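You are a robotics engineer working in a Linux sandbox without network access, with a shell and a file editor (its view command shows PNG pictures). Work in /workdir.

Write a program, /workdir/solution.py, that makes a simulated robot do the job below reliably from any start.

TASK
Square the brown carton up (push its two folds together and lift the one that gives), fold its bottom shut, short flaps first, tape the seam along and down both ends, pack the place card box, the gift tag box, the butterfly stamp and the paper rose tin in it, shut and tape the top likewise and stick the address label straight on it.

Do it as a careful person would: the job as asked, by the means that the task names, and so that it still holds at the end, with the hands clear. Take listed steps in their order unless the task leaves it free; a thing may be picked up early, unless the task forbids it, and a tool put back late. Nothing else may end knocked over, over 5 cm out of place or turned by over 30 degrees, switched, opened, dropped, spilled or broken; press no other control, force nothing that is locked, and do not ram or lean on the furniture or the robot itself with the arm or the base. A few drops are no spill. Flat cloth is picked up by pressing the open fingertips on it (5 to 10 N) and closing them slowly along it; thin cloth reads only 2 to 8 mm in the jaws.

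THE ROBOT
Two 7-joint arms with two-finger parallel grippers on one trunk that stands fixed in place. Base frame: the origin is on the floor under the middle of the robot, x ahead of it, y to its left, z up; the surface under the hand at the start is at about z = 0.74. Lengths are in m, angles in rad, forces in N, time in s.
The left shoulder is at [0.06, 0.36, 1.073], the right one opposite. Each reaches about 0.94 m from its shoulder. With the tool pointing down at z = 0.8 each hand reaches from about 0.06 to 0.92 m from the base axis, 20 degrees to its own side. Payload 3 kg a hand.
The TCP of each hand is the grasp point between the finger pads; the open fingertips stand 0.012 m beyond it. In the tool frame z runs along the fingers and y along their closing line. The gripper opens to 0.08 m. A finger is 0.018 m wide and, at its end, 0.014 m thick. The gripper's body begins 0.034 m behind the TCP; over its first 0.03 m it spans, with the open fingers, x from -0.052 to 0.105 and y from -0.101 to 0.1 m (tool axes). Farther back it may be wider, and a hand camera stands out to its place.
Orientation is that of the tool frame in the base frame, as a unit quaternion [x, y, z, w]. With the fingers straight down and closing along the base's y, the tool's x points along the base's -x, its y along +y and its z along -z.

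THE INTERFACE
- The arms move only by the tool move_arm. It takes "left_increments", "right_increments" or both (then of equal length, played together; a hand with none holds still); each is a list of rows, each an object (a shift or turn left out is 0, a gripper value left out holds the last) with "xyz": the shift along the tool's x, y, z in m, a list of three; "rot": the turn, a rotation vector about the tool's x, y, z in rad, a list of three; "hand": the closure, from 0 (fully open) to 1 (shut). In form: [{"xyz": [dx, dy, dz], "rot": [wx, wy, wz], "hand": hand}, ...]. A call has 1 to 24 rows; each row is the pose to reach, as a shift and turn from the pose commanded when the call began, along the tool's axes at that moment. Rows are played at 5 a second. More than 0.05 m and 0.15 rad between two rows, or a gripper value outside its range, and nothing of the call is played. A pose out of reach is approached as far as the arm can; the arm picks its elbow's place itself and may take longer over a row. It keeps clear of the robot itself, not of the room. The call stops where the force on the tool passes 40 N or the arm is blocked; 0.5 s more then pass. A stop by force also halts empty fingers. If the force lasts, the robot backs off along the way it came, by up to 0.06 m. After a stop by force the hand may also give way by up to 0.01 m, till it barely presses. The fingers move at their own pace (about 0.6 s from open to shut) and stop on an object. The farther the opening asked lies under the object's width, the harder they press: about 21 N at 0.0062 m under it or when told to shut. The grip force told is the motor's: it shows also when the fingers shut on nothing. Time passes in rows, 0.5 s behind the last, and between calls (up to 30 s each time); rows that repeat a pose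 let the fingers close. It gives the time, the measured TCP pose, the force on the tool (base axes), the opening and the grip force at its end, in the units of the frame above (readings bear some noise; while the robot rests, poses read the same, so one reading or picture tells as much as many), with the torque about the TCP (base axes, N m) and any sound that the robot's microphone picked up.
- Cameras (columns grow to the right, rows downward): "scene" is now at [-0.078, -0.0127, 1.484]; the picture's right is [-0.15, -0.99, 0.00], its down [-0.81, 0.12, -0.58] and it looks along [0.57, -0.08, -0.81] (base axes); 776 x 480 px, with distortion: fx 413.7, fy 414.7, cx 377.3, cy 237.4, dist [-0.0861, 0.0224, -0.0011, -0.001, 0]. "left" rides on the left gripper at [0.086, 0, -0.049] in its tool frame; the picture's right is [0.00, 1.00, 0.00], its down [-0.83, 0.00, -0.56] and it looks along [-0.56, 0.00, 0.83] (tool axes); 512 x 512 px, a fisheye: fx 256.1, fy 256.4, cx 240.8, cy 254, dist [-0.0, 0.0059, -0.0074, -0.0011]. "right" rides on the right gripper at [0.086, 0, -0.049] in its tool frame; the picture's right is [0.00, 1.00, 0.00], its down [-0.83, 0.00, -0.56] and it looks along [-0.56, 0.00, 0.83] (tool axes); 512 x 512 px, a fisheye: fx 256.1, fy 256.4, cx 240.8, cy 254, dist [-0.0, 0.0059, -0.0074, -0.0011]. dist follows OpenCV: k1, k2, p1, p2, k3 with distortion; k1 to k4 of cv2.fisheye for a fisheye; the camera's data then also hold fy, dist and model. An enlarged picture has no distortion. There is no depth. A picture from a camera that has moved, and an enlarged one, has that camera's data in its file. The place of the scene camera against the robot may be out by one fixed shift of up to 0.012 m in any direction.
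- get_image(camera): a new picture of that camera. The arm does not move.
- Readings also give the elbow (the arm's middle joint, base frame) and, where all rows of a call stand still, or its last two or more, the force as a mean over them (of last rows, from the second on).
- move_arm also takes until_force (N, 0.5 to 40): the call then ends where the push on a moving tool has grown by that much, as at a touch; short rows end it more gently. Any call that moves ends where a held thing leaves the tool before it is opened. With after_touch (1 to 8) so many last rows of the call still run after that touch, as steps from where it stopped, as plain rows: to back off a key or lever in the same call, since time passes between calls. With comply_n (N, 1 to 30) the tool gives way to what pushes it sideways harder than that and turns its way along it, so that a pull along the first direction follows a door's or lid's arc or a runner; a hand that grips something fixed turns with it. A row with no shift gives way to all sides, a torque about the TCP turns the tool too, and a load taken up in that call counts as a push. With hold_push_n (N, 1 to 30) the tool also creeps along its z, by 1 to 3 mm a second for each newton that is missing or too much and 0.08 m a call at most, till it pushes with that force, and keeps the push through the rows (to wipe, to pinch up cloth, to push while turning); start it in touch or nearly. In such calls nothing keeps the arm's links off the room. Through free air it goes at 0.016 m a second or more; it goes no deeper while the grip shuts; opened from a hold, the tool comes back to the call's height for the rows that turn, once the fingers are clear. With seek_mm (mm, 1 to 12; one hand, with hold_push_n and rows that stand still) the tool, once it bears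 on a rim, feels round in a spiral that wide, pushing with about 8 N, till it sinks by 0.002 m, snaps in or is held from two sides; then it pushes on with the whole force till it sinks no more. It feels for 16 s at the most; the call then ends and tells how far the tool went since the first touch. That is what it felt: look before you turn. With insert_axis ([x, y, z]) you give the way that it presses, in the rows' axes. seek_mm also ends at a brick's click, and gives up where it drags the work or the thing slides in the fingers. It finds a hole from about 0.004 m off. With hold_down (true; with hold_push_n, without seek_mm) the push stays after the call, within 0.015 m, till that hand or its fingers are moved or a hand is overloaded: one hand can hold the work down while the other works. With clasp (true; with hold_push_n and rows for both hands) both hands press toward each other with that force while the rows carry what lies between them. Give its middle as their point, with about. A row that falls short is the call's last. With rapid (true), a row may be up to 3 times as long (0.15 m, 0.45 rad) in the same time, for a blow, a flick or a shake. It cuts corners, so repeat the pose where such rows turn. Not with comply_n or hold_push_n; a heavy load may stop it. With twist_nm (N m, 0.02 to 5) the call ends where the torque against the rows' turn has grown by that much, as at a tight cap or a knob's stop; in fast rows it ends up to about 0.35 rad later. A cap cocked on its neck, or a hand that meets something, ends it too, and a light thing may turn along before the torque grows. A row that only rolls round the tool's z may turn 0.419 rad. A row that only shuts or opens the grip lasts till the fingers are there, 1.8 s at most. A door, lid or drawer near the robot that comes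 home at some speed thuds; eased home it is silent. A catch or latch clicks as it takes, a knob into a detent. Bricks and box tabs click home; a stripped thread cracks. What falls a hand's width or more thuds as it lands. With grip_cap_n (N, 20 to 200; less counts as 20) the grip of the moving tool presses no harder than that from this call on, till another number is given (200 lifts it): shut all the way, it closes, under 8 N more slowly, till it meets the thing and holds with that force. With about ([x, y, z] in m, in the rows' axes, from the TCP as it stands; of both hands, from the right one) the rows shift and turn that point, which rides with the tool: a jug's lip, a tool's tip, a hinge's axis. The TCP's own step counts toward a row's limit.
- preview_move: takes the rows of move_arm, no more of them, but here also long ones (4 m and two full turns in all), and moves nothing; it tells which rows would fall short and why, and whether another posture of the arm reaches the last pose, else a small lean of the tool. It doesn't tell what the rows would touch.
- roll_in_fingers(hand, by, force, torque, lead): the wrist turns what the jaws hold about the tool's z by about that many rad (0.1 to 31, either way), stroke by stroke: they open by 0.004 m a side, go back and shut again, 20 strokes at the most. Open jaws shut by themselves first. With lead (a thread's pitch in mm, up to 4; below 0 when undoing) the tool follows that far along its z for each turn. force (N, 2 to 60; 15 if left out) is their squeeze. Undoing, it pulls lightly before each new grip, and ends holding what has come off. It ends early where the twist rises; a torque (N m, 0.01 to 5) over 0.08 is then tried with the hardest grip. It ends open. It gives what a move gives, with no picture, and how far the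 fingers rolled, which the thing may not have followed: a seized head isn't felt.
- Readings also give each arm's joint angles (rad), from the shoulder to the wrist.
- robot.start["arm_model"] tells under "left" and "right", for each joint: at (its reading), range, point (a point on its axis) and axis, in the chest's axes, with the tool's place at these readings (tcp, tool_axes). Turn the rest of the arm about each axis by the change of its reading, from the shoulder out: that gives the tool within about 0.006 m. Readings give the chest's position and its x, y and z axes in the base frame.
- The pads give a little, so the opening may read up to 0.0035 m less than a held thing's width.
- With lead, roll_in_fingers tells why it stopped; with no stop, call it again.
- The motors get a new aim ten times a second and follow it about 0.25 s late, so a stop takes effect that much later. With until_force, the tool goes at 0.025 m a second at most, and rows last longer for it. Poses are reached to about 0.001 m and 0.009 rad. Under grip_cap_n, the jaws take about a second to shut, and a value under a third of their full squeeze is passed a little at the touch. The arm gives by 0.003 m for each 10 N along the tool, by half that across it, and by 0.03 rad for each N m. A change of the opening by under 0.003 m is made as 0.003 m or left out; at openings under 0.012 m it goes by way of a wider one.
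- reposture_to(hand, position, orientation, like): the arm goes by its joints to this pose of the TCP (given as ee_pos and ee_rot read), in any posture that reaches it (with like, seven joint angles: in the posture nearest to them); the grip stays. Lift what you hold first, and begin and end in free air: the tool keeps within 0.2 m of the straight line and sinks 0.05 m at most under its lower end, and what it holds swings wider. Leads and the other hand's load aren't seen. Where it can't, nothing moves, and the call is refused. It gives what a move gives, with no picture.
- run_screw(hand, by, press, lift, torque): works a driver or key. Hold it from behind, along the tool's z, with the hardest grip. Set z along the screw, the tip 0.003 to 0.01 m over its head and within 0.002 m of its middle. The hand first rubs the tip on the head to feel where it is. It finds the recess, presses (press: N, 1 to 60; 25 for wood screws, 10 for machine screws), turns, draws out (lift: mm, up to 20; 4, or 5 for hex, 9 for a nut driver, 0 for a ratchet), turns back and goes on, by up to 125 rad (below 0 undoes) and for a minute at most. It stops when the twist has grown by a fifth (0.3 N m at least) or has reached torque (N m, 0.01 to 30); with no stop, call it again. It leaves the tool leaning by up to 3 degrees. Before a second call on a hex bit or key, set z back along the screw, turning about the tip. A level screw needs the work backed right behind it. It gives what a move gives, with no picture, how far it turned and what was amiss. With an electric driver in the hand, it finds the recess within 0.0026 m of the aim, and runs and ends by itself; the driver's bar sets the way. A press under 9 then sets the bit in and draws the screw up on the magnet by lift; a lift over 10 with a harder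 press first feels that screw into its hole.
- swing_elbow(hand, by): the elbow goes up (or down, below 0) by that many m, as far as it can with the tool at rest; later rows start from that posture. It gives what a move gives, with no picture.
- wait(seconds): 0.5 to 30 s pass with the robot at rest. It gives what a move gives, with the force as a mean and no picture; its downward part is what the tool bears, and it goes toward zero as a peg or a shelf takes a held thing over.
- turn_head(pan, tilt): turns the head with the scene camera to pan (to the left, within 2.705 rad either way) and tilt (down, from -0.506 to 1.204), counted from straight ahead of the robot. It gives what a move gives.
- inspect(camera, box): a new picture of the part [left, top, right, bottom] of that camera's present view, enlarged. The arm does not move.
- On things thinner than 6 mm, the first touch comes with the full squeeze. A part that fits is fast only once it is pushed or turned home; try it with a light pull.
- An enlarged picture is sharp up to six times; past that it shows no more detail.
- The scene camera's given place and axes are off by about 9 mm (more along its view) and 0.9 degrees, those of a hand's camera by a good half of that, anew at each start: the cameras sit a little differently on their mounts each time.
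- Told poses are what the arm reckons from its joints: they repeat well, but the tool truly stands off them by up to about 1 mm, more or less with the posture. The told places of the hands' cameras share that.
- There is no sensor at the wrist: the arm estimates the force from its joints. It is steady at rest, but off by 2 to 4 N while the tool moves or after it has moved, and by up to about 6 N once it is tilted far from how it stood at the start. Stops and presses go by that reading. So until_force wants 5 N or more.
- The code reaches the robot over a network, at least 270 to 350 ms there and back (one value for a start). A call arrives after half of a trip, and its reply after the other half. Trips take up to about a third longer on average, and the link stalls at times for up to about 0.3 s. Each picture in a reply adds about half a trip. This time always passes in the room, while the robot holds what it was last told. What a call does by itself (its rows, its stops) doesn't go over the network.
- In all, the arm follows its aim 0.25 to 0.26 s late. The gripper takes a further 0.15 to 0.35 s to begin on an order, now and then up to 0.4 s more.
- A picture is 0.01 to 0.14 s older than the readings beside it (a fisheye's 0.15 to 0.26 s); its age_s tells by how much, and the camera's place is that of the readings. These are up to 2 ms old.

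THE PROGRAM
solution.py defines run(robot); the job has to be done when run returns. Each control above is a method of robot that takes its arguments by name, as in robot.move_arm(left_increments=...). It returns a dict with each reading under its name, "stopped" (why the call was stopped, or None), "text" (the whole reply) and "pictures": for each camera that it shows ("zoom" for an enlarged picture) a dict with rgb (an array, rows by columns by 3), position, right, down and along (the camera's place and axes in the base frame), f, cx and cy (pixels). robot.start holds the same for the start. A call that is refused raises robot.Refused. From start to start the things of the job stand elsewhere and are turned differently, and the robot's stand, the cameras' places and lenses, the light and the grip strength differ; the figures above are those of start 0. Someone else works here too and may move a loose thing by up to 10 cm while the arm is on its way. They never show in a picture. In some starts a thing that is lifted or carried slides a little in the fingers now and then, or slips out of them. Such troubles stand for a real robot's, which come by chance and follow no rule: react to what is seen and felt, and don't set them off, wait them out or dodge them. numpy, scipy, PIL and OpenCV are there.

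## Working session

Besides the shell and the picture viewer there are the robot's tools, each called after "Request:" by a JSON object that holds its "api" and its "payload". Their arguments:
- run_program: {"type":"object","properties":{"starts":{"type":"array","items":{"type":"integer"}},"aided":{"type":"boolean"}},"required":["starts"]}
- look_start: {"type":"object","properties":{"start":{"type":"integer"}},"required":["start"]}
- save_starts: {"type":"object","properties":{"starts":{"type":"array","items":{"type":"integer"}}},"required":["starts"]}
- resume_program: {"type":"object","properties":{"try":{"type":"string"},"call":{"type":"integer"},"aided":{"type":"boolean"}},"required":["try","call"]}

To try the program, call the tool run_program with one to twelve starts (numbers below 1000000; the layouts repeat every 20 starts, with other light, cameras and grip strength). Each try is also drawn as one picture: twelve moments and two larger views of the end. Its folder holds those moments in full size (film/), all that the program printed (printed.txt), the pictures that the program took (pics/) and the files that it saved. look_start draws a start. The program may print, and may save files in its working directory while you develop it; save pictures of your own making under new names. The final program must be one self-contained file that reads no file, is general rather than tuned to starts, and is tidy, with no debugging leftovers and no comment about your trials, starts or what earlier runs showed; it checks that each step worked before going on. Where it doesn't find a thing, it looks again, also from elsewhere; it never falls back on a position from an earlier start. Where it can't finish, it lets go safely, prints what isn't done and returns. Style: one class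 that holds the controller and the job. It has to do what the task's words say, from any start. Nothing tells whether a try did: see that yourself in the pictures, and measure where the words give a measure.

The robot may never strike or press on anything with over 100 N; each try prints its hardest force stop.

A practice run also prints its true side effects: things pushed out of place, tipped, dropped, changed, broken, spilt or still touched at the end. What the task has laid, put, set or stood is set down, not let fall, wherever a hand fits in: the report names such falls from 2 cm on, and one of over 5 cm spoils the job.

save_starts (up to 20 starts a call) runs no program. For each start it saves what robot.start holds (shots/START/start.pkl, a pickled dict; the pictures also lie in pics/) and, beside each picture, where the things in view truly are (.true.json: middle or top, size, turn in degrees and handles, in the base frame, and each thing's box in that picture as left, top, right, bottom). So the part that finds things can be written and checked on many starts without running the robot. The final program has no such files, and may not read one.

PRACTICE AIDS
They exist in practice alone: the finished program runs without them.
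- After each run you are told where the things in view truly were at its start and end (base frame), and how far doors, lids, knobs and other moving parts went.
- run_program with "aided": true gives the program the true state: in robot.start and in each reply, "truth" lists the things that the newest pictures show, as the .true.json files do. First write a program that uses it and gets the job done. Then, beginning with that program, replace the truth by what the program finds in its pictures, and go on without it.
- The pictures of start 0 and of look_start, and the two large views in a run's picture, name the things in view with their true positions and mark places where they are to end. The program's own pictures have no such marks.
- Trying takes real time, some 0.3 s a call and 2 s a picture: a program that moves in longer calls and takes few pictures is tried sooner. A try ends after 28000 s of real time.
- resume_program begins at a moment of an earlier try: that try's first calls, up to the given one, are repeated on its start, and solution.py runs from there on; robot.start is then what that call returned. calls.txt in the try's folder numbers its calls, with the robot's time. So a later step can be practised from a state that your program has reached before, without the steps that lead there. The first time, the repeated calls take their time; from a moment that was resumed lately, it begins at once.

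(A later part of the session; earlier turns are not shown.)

View /workdir/runs/135_start310/film.png

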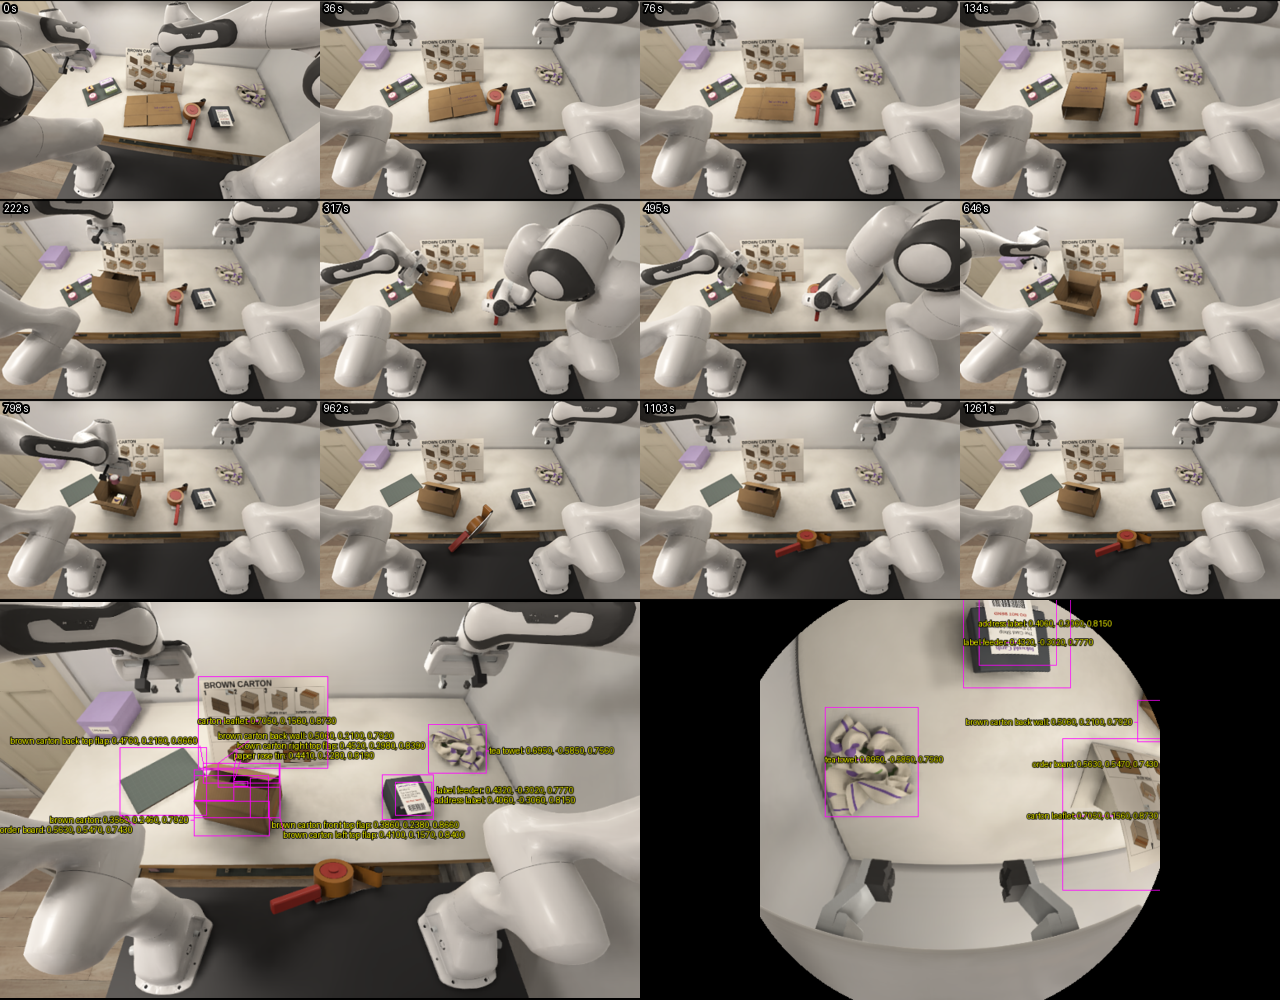

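```bash
cd /workdir; wc -l src/*; cat src/00_head* src/10_move*
```

```text
   291 src/00_head.py
   236 src/10_move.py
    87 src/20_see.py
   181 src/22_find.py
    77 src/25_room.py
   140 src/30_poses.py
   278 src/40_carton.py
   270 src/50_tape.py
   105 src/60_pack.py
    81 src/70_label.py
    74 src/90_run.py
  1820 total
"""Squares up, tapes, packs and labels a carton with two arms.

Lengths are in m and angles in degrees (joint angles in rad). A hand's pose is (position, Rotation) and a step
is {hand: pose}. A thing's place is (x, y, z, yaw), with z the level that it stands on. The carton's own frame
has y along its seam, so that x points away from the robot at a yaw of 0.
"""
import re

import cv2
import numpy as np
from scipy.ndimage import map_coordinates, median_filter
from scipy.optimize import least_squares
from scipy.spatial.transform import Rotation

X, Y, Z = np.eye(3)
SIDE = {'left': 1, 'right': -1}
OTHER = {'left': 'right', 'right': 'left'}
AXES = ('right', 'down', 'along')
TABLE = 0.74
SHOULDER = np.array([0.06, 0.36, 1.073])  # the left one
END, FLANK = 0.113, 0.078  # half the carton's length and width
BOTTOM_UP, UPRIGHT = 0.127, 0.053  # how high the middle of its walls is, standing on its flaps or on its bottom
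HINGE, LID = 0.0465, 0.053  # how far the short flaps' creases and the shut flaps' faces are from that middle
FEEDER = 0.075  # how high the label lies in its own frame
DROOP = 0.005  # how much lower the handle of an upturned gun is, midway in its rocking on the hub
SPREAD = 44  # how far long flaps lean out after they have been bent level
TIP, TIP_EDGE, WRIST = np.array([(0, 0, 0.0123), (0.0088, 0, 0.0123), (0, 0, -0.207)])  # in the tool frame
BATCH = 500  # how many places are weighed at a time, which bounds the memory in use


def unit(v):
    return np.asarray(v, float) / np.linalg.norm(v)


def turn(axis, angle):
    return Rotation.from_rotvec(unit(axis) * np.radians(angle))


def heading(yaw):
    return turn(Z, yaw).apply(X)


def wrap(angle, period=360):
    return (angle + period / 2) % period - period / 2


def frame(z, x):
    """The tool frame with its fingers along z and its camera toward x."""
    z = unit(z)
    x = unit(x - z * (x @ z))
    return Rotation.from_matrix(np.c_[x, np.cross(z, x), z])


DOWN = frame(-Z, -X)


def bring(part, point, attitude):
    """The pose that brings a part of the tool to a point."""
    return np.asarray(point, float) - attitude.apply(part), attitude


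def blend(pose, other, share):
    """The pose at a share of the straight way from one pose to another."""
    spin = (pose[1].inv() * other[1]).as_rotvec()
    return pose[0] + share * (other[0] - pose[0]), pose[1] * Rotation.from_rotvec(share * spin)


def rows_through(start, steps, pace=0.045):
    """Rows that take the hands from one step through others in straight lines, by pace m at the most."""
    last, rows = start, []
    for step in steps:
        goal = {**last, **step}
        count = max(1, *(int(np.ceil(max(np.linalg.norm(goal[hand][0] - point) / pace,
                                         (attitude.inv() * goal[hand][1]).magnitude() / 0.14)))
                         for hand, (point, attitude) in last.items()))
        rows += [{hand: blend(last[hand], goal[hand], k / count) for hand in start} for k in range(1, count + 1)]
        last = rows[-1]
    return rows


def apart(place, other):
    """The distance between places, with a degree of yaw counted as 2 mm."""
    return np.linalg.norm((place - other) * (1, 1, 0, 0.002), axis=-1)


def spot(place, points):
    """Points of a thing's frame in the base frame."""
    return place[:3] + turn(Z, place[3]).apply(points)


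def placed(place, step):
    """A step of a thing's frame in the base frame."""
    return {hand: (spot(place, point), turn(Z, place[3]) * attitude) for hand, (point, attitude) in step.items()}


def course(place, steps):
    return [placed(place, step) for step in steps]


def within(place, inner):
    """A place of a thing's frame in the base frame."""
    return np.append(spot(place, inner[:3]), place[3] + inner[3])


def shifted(step, shift):
    return {hand: (point + shift, attitude) for hand, (point, attitude) in step.items()}


def backed(step, way):
    """A step drawn back along the fingers."""
    return {hand: bring(way * Z, *pose) for hand, pose in step.items()}


def wrist(hand, pose):
    """Where the wrist is from its shoulder."""
    return pose[0] + pose[1].apply(WRIST) - SHOULDER * (1, SIDE[hand], 1)


def overhead(step, height=1.05):
    """A step raised to a height, and drawn forward or inward where a wrist would be too near a shoulder."""
    raised = {}
    for hand, (point, attitude) in step.items():
        x, y, _ = wrist(hand, (point, attitude))
        clear_x, clear_y = np.sqrt(np.maximum(0.36 ** 2 - np.square([y, x]), 0))
        forward, inward = max(clear_x - x, 0), max(clear_y - SIDE[hand] * y - 2 * SHOULDER[1], 0)
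        raised[hand] = (point + (forward, SIDE[hand] * inward, max(height - point[2], 0)), attitude)
    return raised


def edge(start, end, z, drop=0.0, count=8):
    """Outline rows (point, outward normal, height of the face below) of an edge with the thing on its left."""
    (x0, y0), (x1, y1) = start, end
    normal = unit([y1 - y0, x0 - x1, 0])
    return np.array([[x0 + (x1 - x0) * t, y0 + (y1 - y0) * t, z, *normal, drop]
                     for t in (np.arange(count) + 1) / (count + 1)])


def block(x0, x1, y0, y1, z, drop=0.0, count=8):
    corners = [(x0, y0), (x1, y0), (x1, y1), (x0, y1)]
    return np.vstack([edge(corners[i - 1], corners[i], z, drop, count) for i in range(4)])


def disc(x, y, radius, z, drop=0.0, count=24):
    normals = [heading(360 * k / count) for k in range(count)]
    return np.array([[x + radius * n[0], y + radius * n[1], z, *n, drop] for n in normals])


def lying(reach, *angles):
    """Corners of the carton on its side, for each angle of its end walls. Its middle counts where it is held."""
    return [np.array([(x, y - 0.8 * up[1], 0.003 + z) + k * up for x in (-BOTTOM_UP, reach) for k in (0, 1)
                      for y, z in ((-END, 0), (END, 0), (-0.108, 0.006 * k - 0.003), (0.108, 0.006 * k - 0.003))])
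            for up in (turn(X, -angle).apply(-0.15 * Y) for angle in angles)]


def standing(mid, fold, short_flaps=False):
    """Corners of the standing carton for each shear that it may have.

    Its long flaps are folded in by an angle, and its short ones may still stand up."""
    rim = (0.0765 - 0.075 * np.sin(np.radians(fold)), 0.108, mid + 0.051 + 0.075 * np.cos(np.radians(fold)))
    corners = [rim] + [(x, y, z) for x, y in ((FLANK, 0.108), (0.073, END)) for z in (0.002, mid + 0.05)]
    if short_flaps:
        corners.append((0.072, END, mid + 0.122))
    return [np.array([(a * x, b * y + shear * a * x, z) for x, y, z in corners for a in (-1, 1) for b in (-1, 1)])
            for shear in (-0.04, 0, 0.04)]


def leaning(outline, angle, pivot=(0, 0, 0), at=(0, 0, 0)):
    """An outline turned about a pivot so that it rises along x at that angle, and put with that pivot at a point."""
    rise = turn(Y, -angle)
    return np.c_[at + rise.apply(outline[:, :3] - pivot), rise.apply(outline[:, 3:6]), outline[:, 6]]


def handle(end):
    """The outline of the gun's handle, from its butt to where it goes out of sight."""
    return np.vstack([edge((-0.055, -0.011), (end, -0.011), 0.04, 0.022),
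                      edge((end, 0.011), (-0.055, 0.011), 0.04, 0.022),
                      edge((-0.0615, 0.008), (-0.0615, -0.008), 0.039, 0.02)])


def wheel(radius, width):
    """The outline of a roll that stands on its rim, with its axis along y."""
    rims = [(radius * np.sin(angle), side * width / 2, radius + rise, 0, side, 0, 2 * rise) for side in (-1, 1)
            for angle in np.linspace(-1.1, 1.1, 12) for rise in [radius * np.cos(angle)]]
    return np.vstack([rims, edge((-0.9 * radius, width / 2), (-0.9 * radius, -width / 2), 1.4 * radius, 0.8 * radius)])


# What is looked for: its colour and its outline in its own frame, and perhaps those of a second part.
LOOKS = {
    'flat carton': ('brown', np.vstack([
        edge((0.127, -0.26), (0.127, -0.04), 0.011, 0.008, 9), edge((0.127, -0.04), (0.127, 0.11), 0.004, 0.004, 6),
        edge((-0.127, 0.11), (-0.127, -0.11), 0.006, 0.006, 9), edge((-0.125, -0.11), (-0.125, -0.26), 0.009, 0.005, 6),
        edge((0.05, 0.111), (-0.05, 0.111), 0.008, 0.008, 10),
        edge((-0.05, -0.261), (0.05, -0.261), 0.012, 0.008, 10)])),
    'gun': ('red', np.vstack([handle(0.07), disc(0.1268, 0.026, 0.036, 0.054)])),
    'upturned gun': ('red', leaning(handle(0.06), 2.7, (0, 0, 0.029), (0, 0, 0.029 - DROOP)),
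                     'brown', disc(0.1268, -0.026, 0.052, 0.055, 0.052, count=48)[28:45]),
    'tipped gun': ('red', leaning(np.vstack([edge((-0.055, -0.0175), (0.065, -0.0175), 0.009, 0.018, 16),
                                             edge((0.065, 0.0175), (-0.055, 0.0175), 0.009, 0.018, 16)]),
                                  23, (0.1268, 0, -0.026), (0, 0, 0.052)), 'brown', wheel(0.052, 0.05)),
    'label': ('light', np.vstack([
        edge((-0.025, -0.038), (0.057, -0.038), 0.075), edge((0.057, -0.038), (0.057, 0.038), 0.075),
        edge((0.057, 0.038), (-0.025, 0.038), 0.075)])),
    'laid label': ('light', block(-0.057, 0.057, -0.038, 0.038, FEEDER)),
    'feeder': ('dark', block(-0.039, 0.079, -0.06, 0.06, 0.075, 0.075)),
    'board': ('dark', block(-0.095, 0.095, -0.13, 0.13, 0.006, 0.006)),
    'table edge': ('light', edge((0, 0.4), (0, -0.4), 0, count=40)),
    'wall': ('dark', edge((0.4, 0), (-0.25, 0), 0, count=50)),
    'leaflet': ('brown', leaning(np.vstack([
        disc(0.049, 0.104, 0.04, 0, count=12), block(0.006, 0.079, -0.146, -0.049, 0, count=3)]
        + [disc(0.138, y, 0.036, 0, count=10) for y in (0.15, 0.05, -0.05)]), 67)),
    'place card box': ('purple', block(-0.05, 0.05, -0.0275, 0.0275, 0.032, 0.032)),
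    'gift tag box': ('green', block(-0.0425, 0.0425, -0.025, 0.025, 0.028, 0.028)),
    'butterfly stamp': ('brown red', block(-0.025, 0.025, -0.025, 0.025, 0.026, 0.022)),
    'paper rose tin': ('pink', disc(0, 0, 0.026, 0.032, 0.032)),
    'finger pads': ('dark', np.vstack([
        edge((0.0063, 0.041), (0.0063, 0.051), 0.0123, count=5),
        edge((-0.0055, 0.04), (0.0063, 0.04), 0.0123, count=5),
        edge((0.0063, -0.051), (0.0063, -0.041), 0.0123, count=5),
        edge((0.0063, -0.04), (-0.0055, -0.04), 0.0123, count=5)])),
}
# By how much each may be turned from where it is expected, and the least share of its outline that has to show.
SEARCH = {'flat carton': (40, 0.3), 'carton': (30, 0.38), 'gun': (35, 0.45), 'upturned gun': (35, 0.35),
          'tipped gun': (35, 0.4),
          'label': (15, 0.6), 'laid label': (30, 0.4), 'feeder': (45, 0.35), 'board': (90, 0.35),
          'table edge': (15, 0.4), 'leaflet': (25, 0.15), 'place card box': (90, 0.35), 'gift tag box': (90, 0.22),
          'butterfly stamp': (45, 0.4), 'paper rose tin': (0, 0.35)}
# Hue (degrees from red toward yellow) and the saturation from which a pixel counts fully.
HUES = {'brown': (31, 0.35), 'red': (0, 0.45), 'purple': (-94, 0.13), 'green': (90, 0.16), 'pink': (-24, 0.25)}

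# What is packed, in order: its length, width and height.
GOODS = {'place card box': (0.1, 0.055, 0.032), 'gift tag box': (0.085, 0.05, 0.028),
         'butterfly stamp': (0.05, 0.05, 0.026), 'paper rose tin': (0.052, 0.052, 0.032)}
SPARE = 0.016  # how much wider than that the fingers open

LOOKS.update({f'tipped {name}': (LOOKS[name][0], block(-a / 2, a / 2, -c / 2, c / 2, 0.94 * b, 0.9 * b))
              for name, (a, b, c) in GOODS.items()})
SEARCH.update({f'tipped {name}': (90, 0.22) for name in GOODS})

# How each is packed: the hand's pitch, where it grips along the thing, and the thing's x and z in the carton.
# The hand fits in on the middle line only, and the short flaps swing in beside it, so the things are stacked.
STOWAGE = {'place card box': (30, 0.014, -0.012, 0.003), 'gift tag box': (25, 0, -0.012, 0.035),
           'butterfly stamp': (25, 0, -0.04, 0.063), 'paper rose tin': (10, 0, 0.016, 0.063)}

# How the carton is clasped for each quarter turn: its extent (x from, x to, z from, z to) about the middle of its
# walls, the point (x, z) on the end walls that is held, and the roll of the hands at the start.
STAND_UP = ((-0.127, 0.127, -0.078, 0.078), (-0.018, 0.045), -45)
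LAY_DOWN = ((-0.078, 0.078, -0.127, 0.053), (-0.045, 0.018), -45)
SET_UPRIGHT = ((-0.127, 0.053, -0.078, 0.078), (-0.052, 0.046), -90)
# The hand's tilt and grasp point, in the gun's frame, at which the palm keeps the heavy nose from sinking.
GUN_HELD = (34.2, (0.057, 0, 0.0378))
GUN_SPAN = 0.31  # how far from its shoulder the wrist has to be for that
HANDLE = 0.022
HANG = 40  # how far from plumb the pads' friction holds a gun that hangs by its butt
ROLLER, NOSE, BUTT = np.array([(0.2357, -0.0314, 0.029), (0.247, 0, 0), (-0.045, 0, 0.029)])
# The label's place in the carton's frame: along the seam, in the middle of the front flap, by then the far one.
LABEL_PLACE = np.array([0.038, 0, UPRIGHT + LID - FEEDER, 90])

# The joint angles at rest, from the shoulder out, and the leeway at a limit over which its strain falls to a third.
AT_REST = (-1.58, 0.59, 1.7, 2.04, -0.62, 1.26, 0.37)
LEEWAY = 0.1

# The room that things take, as blocks (x from, x to, y from, y to, height) in their own frames.
BULK = {
    'gun': [(-0.063, 0.08, -0.012, 0.012, 0.044), (0.075, 0.179, 0.004, 0.048, 0.058),
            (0.09, 0.164, -0.012, 0.064, 0.058), (0.105, 0.149, -0.026, 0.078, 0.058),
            (0.16, 0.247, -0.044, 0.0, 0.056)],
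    'flat carton': [(-0.127, 0.127, -0.26, 0.11, 0.012)],
    'carton': [(-FLANK, FLANK, -END, END, 0.22)],
    'open carton': [(-0.13, 0.13, -0.108, 0.108, 0.157), (-FLANK, FLANK, -0.117, 0.117, 0.177)],
    'site': [(-x, x, -y, y, 0) for x, y in ((0.137, 0.05), (0.1, 0.1), (0.05, 0.137))],
    'feeder': [(-0.057, 0.079, -0.06, 0.06, 0.077)],
    'board': [(-0.095, 0.095, -0.13, 0.13, 0.006)],
    'table edge': [(-1, 0, -1, 1, 0)],
    'leaflet': [(0.014 * k, 0.2, -0.21, 0.21, 0.033 * (k + 1)) for k in range(8)],
    **{name: [(-a / 2, a / 2, -b / 2, b / 2, c)] for name, (a, b, c) in GOODS.items()},
}
GUN_FOOT = np.vstack([block(*part[:4], 0, count=3) for part in BULK['gun']])
UNDERFOOT = np.array([(0, 0, -0.01, 0)])  # a point below a thing's middle, which lies inside whatever it stands on
# What may have to be dragged: the outline on which it slides, the point that is pressed, and blocks that rise above it.
DRAGGED = {'gun': (GUN_FOOT, (0.12, 0, 0.058)), 'upturned gun': (GUN_FOOT[:, :3] * (1, -1, 1), (0.12, 0, 0.058)),
           'tipped gun': (block(-0.05, 0.11, -0.028, 0.028, 0), (0, 0, 0.104), (0.045, 0.11, -0.12, 0.12, 0.175)),
           **{name: (outline[:, :3] * (1, 1, 0), outline[:, :3].mean(0))
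              for name, (_, outline, *_) in LOOKS.items() if name.endswith(tuple(GOODS))}}
# The hand and the wrist as balls (x, y, z, radius) in the tool frame.
HAND = np.array([(0, y, 0, 0.012) for y in (-0.025, 0.025)]
                + [(0, y, z, 0.026) for y in (-0.08, -0.04, 0, 0.04, 0.08) for z in (-0.057, -0.084)]
                + [(-0.036, 0, -0.055, 0.018), (0.09, 0, -0.065, 0.023)]
                + [(0, y, -0.128, 0.028) for y in (-0.075, -0.05, 0.05, 0.075)]
                + [(0, 0, -z, 0.045) for z in (0.13, 0.17, 0.21, 0.25)])


class CartonPacker:
    def __init__(self, robot):
        self.robot = robot
        self.state = dict(robot.start)
        self.arms = robot.start['arm_model']
        self.aim = {hand: self.pose(hand) for hand in SIDE}
        self.places = {}
        self.whites = {}
        self.mounts = {camera: (np.zeros(3), Rotation.identity()) for camera in ('scene', *SIDE)}
        self.opened = False  # whether the flat carton has been bent open
        self.shapes = []  # those that the carton may have by now
        self.outsets = {hand: self.joints(hand) for hand in SIDE}  # the postures in which the last steps began
        self.jams = []  # outsets from which a hand fell short in the present action
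        self.held = {}  # what each hand carries or holds down
        self.stray = None  # what has slipped out of a hand and is not found yet
        self.scene = None
        self.wall = None  # the y at which the table ends at the wall on the right
        self.gun_home = self.gun_left = None  # where the gun belongs, and where the hand last left it
        self.lowering = None  # the steps that lay the gun down when it hangs from the hand

    # ------------------------------------------------------------------ moving

    def call(self, control, **arguments):
        try:
            reply = getattr(self.robot, control)(**arguments)
        except self.robot.Refused as refusal:
            raise RuntimeError(f'{control} was refused: {refusal}') from refusal
        self.state.update(reply)
        return reply

    def pose(self, hand):
        return np.array(self.state[f'{hand}_ee_pos']), Rotation.from_quat(self.state[f'{hand}_ee_rot'])

    def force(self, hand):
        return np.array(self.state[f'{hand}_force'])

    def gap(self, hand):
        return self.state[f'{hand}_finger_gap']

    def joints(self, hand):
        return np.array([self.state[f'{hand}_joint angles']])

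    def arrived(self, hand):
        """Whether the hand is at its aim, allowing for how far the arm gives under load."""
        (point, attitude), (aim, aimed) = self.pose(hand), self.aim[hand]
        return (np.linalg.norm(point - aim) < 0.006 + np.linalg.norm(self.force(hand)) / 2200
                and (attitude.inv() * aimed).magnitude() < 0.08)

    def increments(self, hands, steps, **closure):
        """Steps as the robot takes them: from the present aim and along the tool's axes."""
        rows = {}
        for hand in hands:
            origin, back = self.aim[hand][0], self.aim[hand][1].inv()
            rows[f'{hand}_increments'] = [
                {'xyz': back.apply(step[hand][0] - origin).tolist(), 'rot': (back * step[hand][1]).as_rotvec().tolist(),
                 **closure} for step in steps if hand in step]
        return rows

    def move(self, *steps, pace=0.045, gap=None, dwell=0, roughly=False, **options):
        """Goes through the steps in straight lines, pace m a row.

        Returns False if until_force ended it or if, going roughly, a hand fell short."""
        hands = [hand for hand in SIDE if any(hand in step for step in steps)]
        rows = rows_through({hand: self.aim[hand] for hand in hands}, steps, pace)
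        rows += rows[-1:] * dwell
        closure = {} if gap is None else {'hand': 1 - gap / 0.08}
        for first in range(0, len(rows), 24):
            batch = rows[first:first + 24]
            stopped = self.call('move_arm', **self.increments(hands, batch, **closure), **options)['stopped'] or ''
            self.aim.update(batch[-1])
            short = [hand for hand in hands if not self.arrived(hand)]
            if stopped or short:
                self.aim.update({hand: self.pose(hand) for hand in SIDE if hand in hands or f'{hand} hand' in stopped})
            self.check_loads(stopped)
            if 'left the tool' in stopped:  # it was only brushed, not carried
                row = int(re.search(r'row (\d+)', stopped)[1])
                return self.move(*rows[first + row - 1:], pace=pace, gap=gap, roughly=roughly, **options)
            if 'until_force' in options if stopped else short and roughly:
                return False
            if stopped or short:
                self.jams += [(hand, self.outsets[hand]) for hand in short]
                raise RuntimeError(stopped or f'the {short[0]} hand fell short of its pose')
        return True

    def check_loads(self, stopped):
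        """Raises if the gun or one of the goods has slipped out of a hand, and notes where that was."""
        widths = {'gun': HANDLE, **{name: size[1] for name, size in GOODS.items()}}
        for hand, name in list(self.held.items()):
            gone = 'left the tool' in stopped and f'{hand} hand' in stopped
            if name in widths and (gone or self.gap(hand) < widths[name] - 0.008):
                del self.held[hand]
                self.stray, self.lowering = name, None
                self.places[name] = np.append(self.pose(hand)[0][:2], (TABLE, 0))
                raise RuntimeError(f'the {name} slipped out of the {hand} hand')

    def shift(self, hands, by, **options):
        return self.move(shifted({hand: self.aim[hand] for hand in hands}, by), **options)

    def grip(self, hand, gap, **options):
        self.move({hand: self.aim[hand]}, gap=gap, dwell=3, **options)

    def press(self, hand, direction, force, most):
        """Goes on along a direction until the hand is pushed back with that force or the work gives way.

        Tells how far it went."""
        free, gone, given = self.force(hand), 0.0, 0.0
        while (missing := force - (free - self.force(hand)) @ direction) > 0 and given < 0.0025:
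            if gone > most:
                raise RuntimeError(f'the {hand} hand found nothing to press on')
            stride = np.clip(missing / 2200, 0.0008, 0.003)
            self.shift([hand], stride * direction)
            gone, given = gone + stride, given + stride * (missing < force / 2)
        return gone

    def repose(self, hand, pose, like):
        """Goes through free air by the joints, into the posture nearest to the given one. Tells whether it can."""
        try:
            reply = self.robot.reposture_to(hand=hand, position=pose[0].tolist(),
                                            orientation=pose[1].as_quat().tolist(), like=list(like))
        except self.robot.Refused:
            return False
        self.state.update(reply)
        self.aim[hand] = self.pose(hand)
        self.check_loads(reply['stopped'] or '')
        if reply['stopped']:
            raise RuntimeError(reply['stopped'])
        return True

    def repose_by_halves(self, hand, pose, like):
        """Goes into a posture by way of the one halfway there, unless the tool sinks or swings far for that."""
        halfway, ends = (self.joints(hand) + like) / 2, np.array([self.aim[hand][0], pose[0]])
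        _, _, (point,), attitude = self.chain(hand, halfway)
        return (point[2] > ends[:, 2].min() - 0.02 and np.linalg.norm(point - ends.mean(0)) < 0.25
                and self.repose(hand, (point, attitude[0]), halfway[0]) and self.repose(hand, pose, like))

    def chain(self, hand, joints):
        """For rows of joint angles: a point on each joint's axis, the axes, the TCP and the tool's attitude."""
        arm, spin, shift, points, axes = self.arms[hand], np.eye(3), np.array(self.state['chest position']), [], []
        for point, axis, angles in zip(arm['point'], arm['axis'], (joints - arm['at']).T):
            points.append(shift + spin @ point)
            axes.append(spin @ unit(axis))
            spin = spin @ Rotation.from_rotvec(np.outer(angles, unit(axis))).as_matrix()
            shift = points[-1] - spin @ point
        return points, axes, shift + spin @ arm['tcp'], Rotation.from_matrix(spin @ np.transpose(arm['tool_axes']))

    def toward(self, hand, joints, pose):
        """Brings rows of joint angles nearer to a pose by the least change, as the robot does.

        Also tells what leeway each had: at the joints' limits, to keep the elbow up and out of view, to keep the
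        arm off the wall on its right, and between the bulges of its forearm and its shoulder."""
        (points, axes, tcp, attitude), side = self.chain(hand, joints), SIDE[hand]
        miss = np.c_[pose[0] - tcp, (pose[1] * attitude.inv()).as_rotvec()]
        slopes = np.stack([np.hstack(np.broadcast_arrays(np.cross(axis, tcp - point), axis))
                           for point, axis in zip(points, axes)], 1)
        change = (slopes @ np.linalg.solve(slopes.swapaxes(1, 2) @ slopes + 1e-4 * np.eye(6), miss[..., None]))[..., 0]
        (low, high), elbow = np.transpose(self.arms[hand]['range']), points[3]
        forearm = points[5] + axes[4] * ((elbow - points[5]) * axes[4]).sum(1, keepdims=True)
        bulges = np.min([np.linalg.norm(points[5] - side * 0.09 * axes[5] - points[1] + out * axes[1], axis=1)
                         for out in (-0.075, 0.075)], axis=0)
        leeway = np.c_[joints - low, high - joints, 3 * (side * elbow[:, 1] - 0.15), 3 * (elbow[:, 2] - 1),
                       6 * (np.minimum(elbow[:, 1] - 0.015, forearm[:, 1]) - self.wall - 0.01), 6 * (bulges - 0.13),
                       1 - 20 * np.linalg.norm(miss, axis=1)]
        return joints + change / np.maximum(np.abs(change).max(1, keepdims=True) / 0.5, 1), leeway

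    def strain(self, hand, joints, pose, steps):
        """How near the arm comes to its limits on its way from a pose through the steps, for each posture to start in.

        Each limit that it reaches counts as 1; those that it passes count more, and so does a jam from that posture.
        As the arm may swing its elbow a little otherwise, the postures on either side count too."""
        jammed = sum(np.abs(joints - outset).max(1) < 0.5 for other, outset in self.jams if other == hand)
        least, joints = np.inf, np.vstack([joints + swing * np.eye(7)[2] for swing in (-0.2, 0, 0.2)])
        for row in rows_through({hand: pose}, steps):
            joints, leeway = self.toward(hand, self.toward(hand, joints, row[hand])[0], row[hand])
            least = np.minimum(least, leeway)
        strain = (np.exp(-np.maximum(least, 0) / LEEWAY) - np.minimum(least, 0) / LEEWAY).sum(1)
        return np.average(np.minimum(strain, 12).reshape(3, -1), axis=0, weights=(1, 4, 1)) + 2 * jammed

    def prepare(self, hand, pose, steps, most=np.inf):
        """Goes to a pose in another posture if the arm has too little leeway to take the steps from there as it is.

        No joint turns by more than most for that."""
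        self.outsets[hand] = self.joints(hand)
        as_it_is = self.strain(hand, self.joints(hand), self.aim[hand], [{hand: pose}, *steps])[0]
        if as_it_is < 0.2:
            return
        low, high = np.clip(np.transpose(self.arms[hand]['range']), self.joints(hand) - most, self.joints(hand) + most)
        postures = np.random.default_rng(0).uniform(low, high, (400, 7))
        for _ in range(25):
            postures, leeway = self.toward(hand, np.clip(postures, low, high), pose)
        postures = postures[(leeway.min(1) > 0) & (leeway[:, -1] > 0.9)]
        if not len(postures):
            return
        strain = self.strain(hand, postures, pose, [{hand: pose}, *steps])
        strain += 0.02 * np.abs(postures - self.joints(hand)).sum(1) + (postures[:, 1] < -0.6)  # shoulder turned over
        better = []
        while strain.min() < as_it_is - 0.05:
            better.append(postures[strain.argmin()])
            strain[np.abs(postures - better[-1]).max(1) < 0.5] = np.inf
        if (any(self.repose(hand, pose, posture) for posture in better)
                or as_it_is > 2.5 and any(self.repose_by_halves(hand, pose, posture) for posture in better)):
            self.outsets[hand] = self.joints(hand)

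    def carry(self, hand, *steps):
        """Takes a load through the steps, if need be with the elbow swung or from higher up in another posture."""
        self.prepare(hand, self.aim[hand], steps, most=0.8)
        if self.strain(hand, self.joints(hand), self.aim[hand], steps)[0] > 2.5:
            self.rise([hand], 1.15)
            self.prepare(hand, overhead(steps[0], 1.15)[hand], steps)
        self.move(steps[0], *steps)

    def rise(self, hands, height=1.05):
        low = {hand: self.aim[hand] for hand in hands if self.aim[hand][0][2] < height - 0.005}
        if low and not self.move(overhead(low, height), roughly=True):
            if min(self.aim[hand][0][2] for hand in low) < height - 0.06:
                raise RuntimeError('a hand cannot be raised')

    def rest(self, hands=tuple(SIDE)):
        """Takes the hands that hold at most the label up and aside, out of the scene camera's view of the work."""
        hands = [hand for hand in hands if self.held.get(hand) in (None, 'label')]
        if not hands:
            return
        homes = {hand: (np.array([0.6, 0.4 * SIDE[hand], 1.08]), DOWN) for hand in hands}
        raised = overhead({hand: self.aim[hand] for hand in hands}, 1.08)
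        parted = {hand: (point + SIDE[hand] * np.clip(0.25 - SIDE[hand] * point[1], 0, 0.1) * Y, attitude)
                  for hand, (point, attitude) in raised.items()}
        self.move(raised, raised, parted, roughly=True)
        for hand in hands:
            if self.aim[hand][0][2] < 1.0:
                self.move(overhead({hand: self.aim[hand]}, 1.08), roughly=True)
            far = np.abs(self.joints(hand) - AT_REST).max() > 0.6
            if far and not self.repose(hand, homes[hand], AT_REST):
                self.move({hand: (homes[hand][0], self.aim[hand][1])}, roughly=True)
                if not self.repose(hand, homes[hand], AT_REST):
                    self.repose_by_halves(hand, homes[hand], AT_REST)
        self.move(homes)
```

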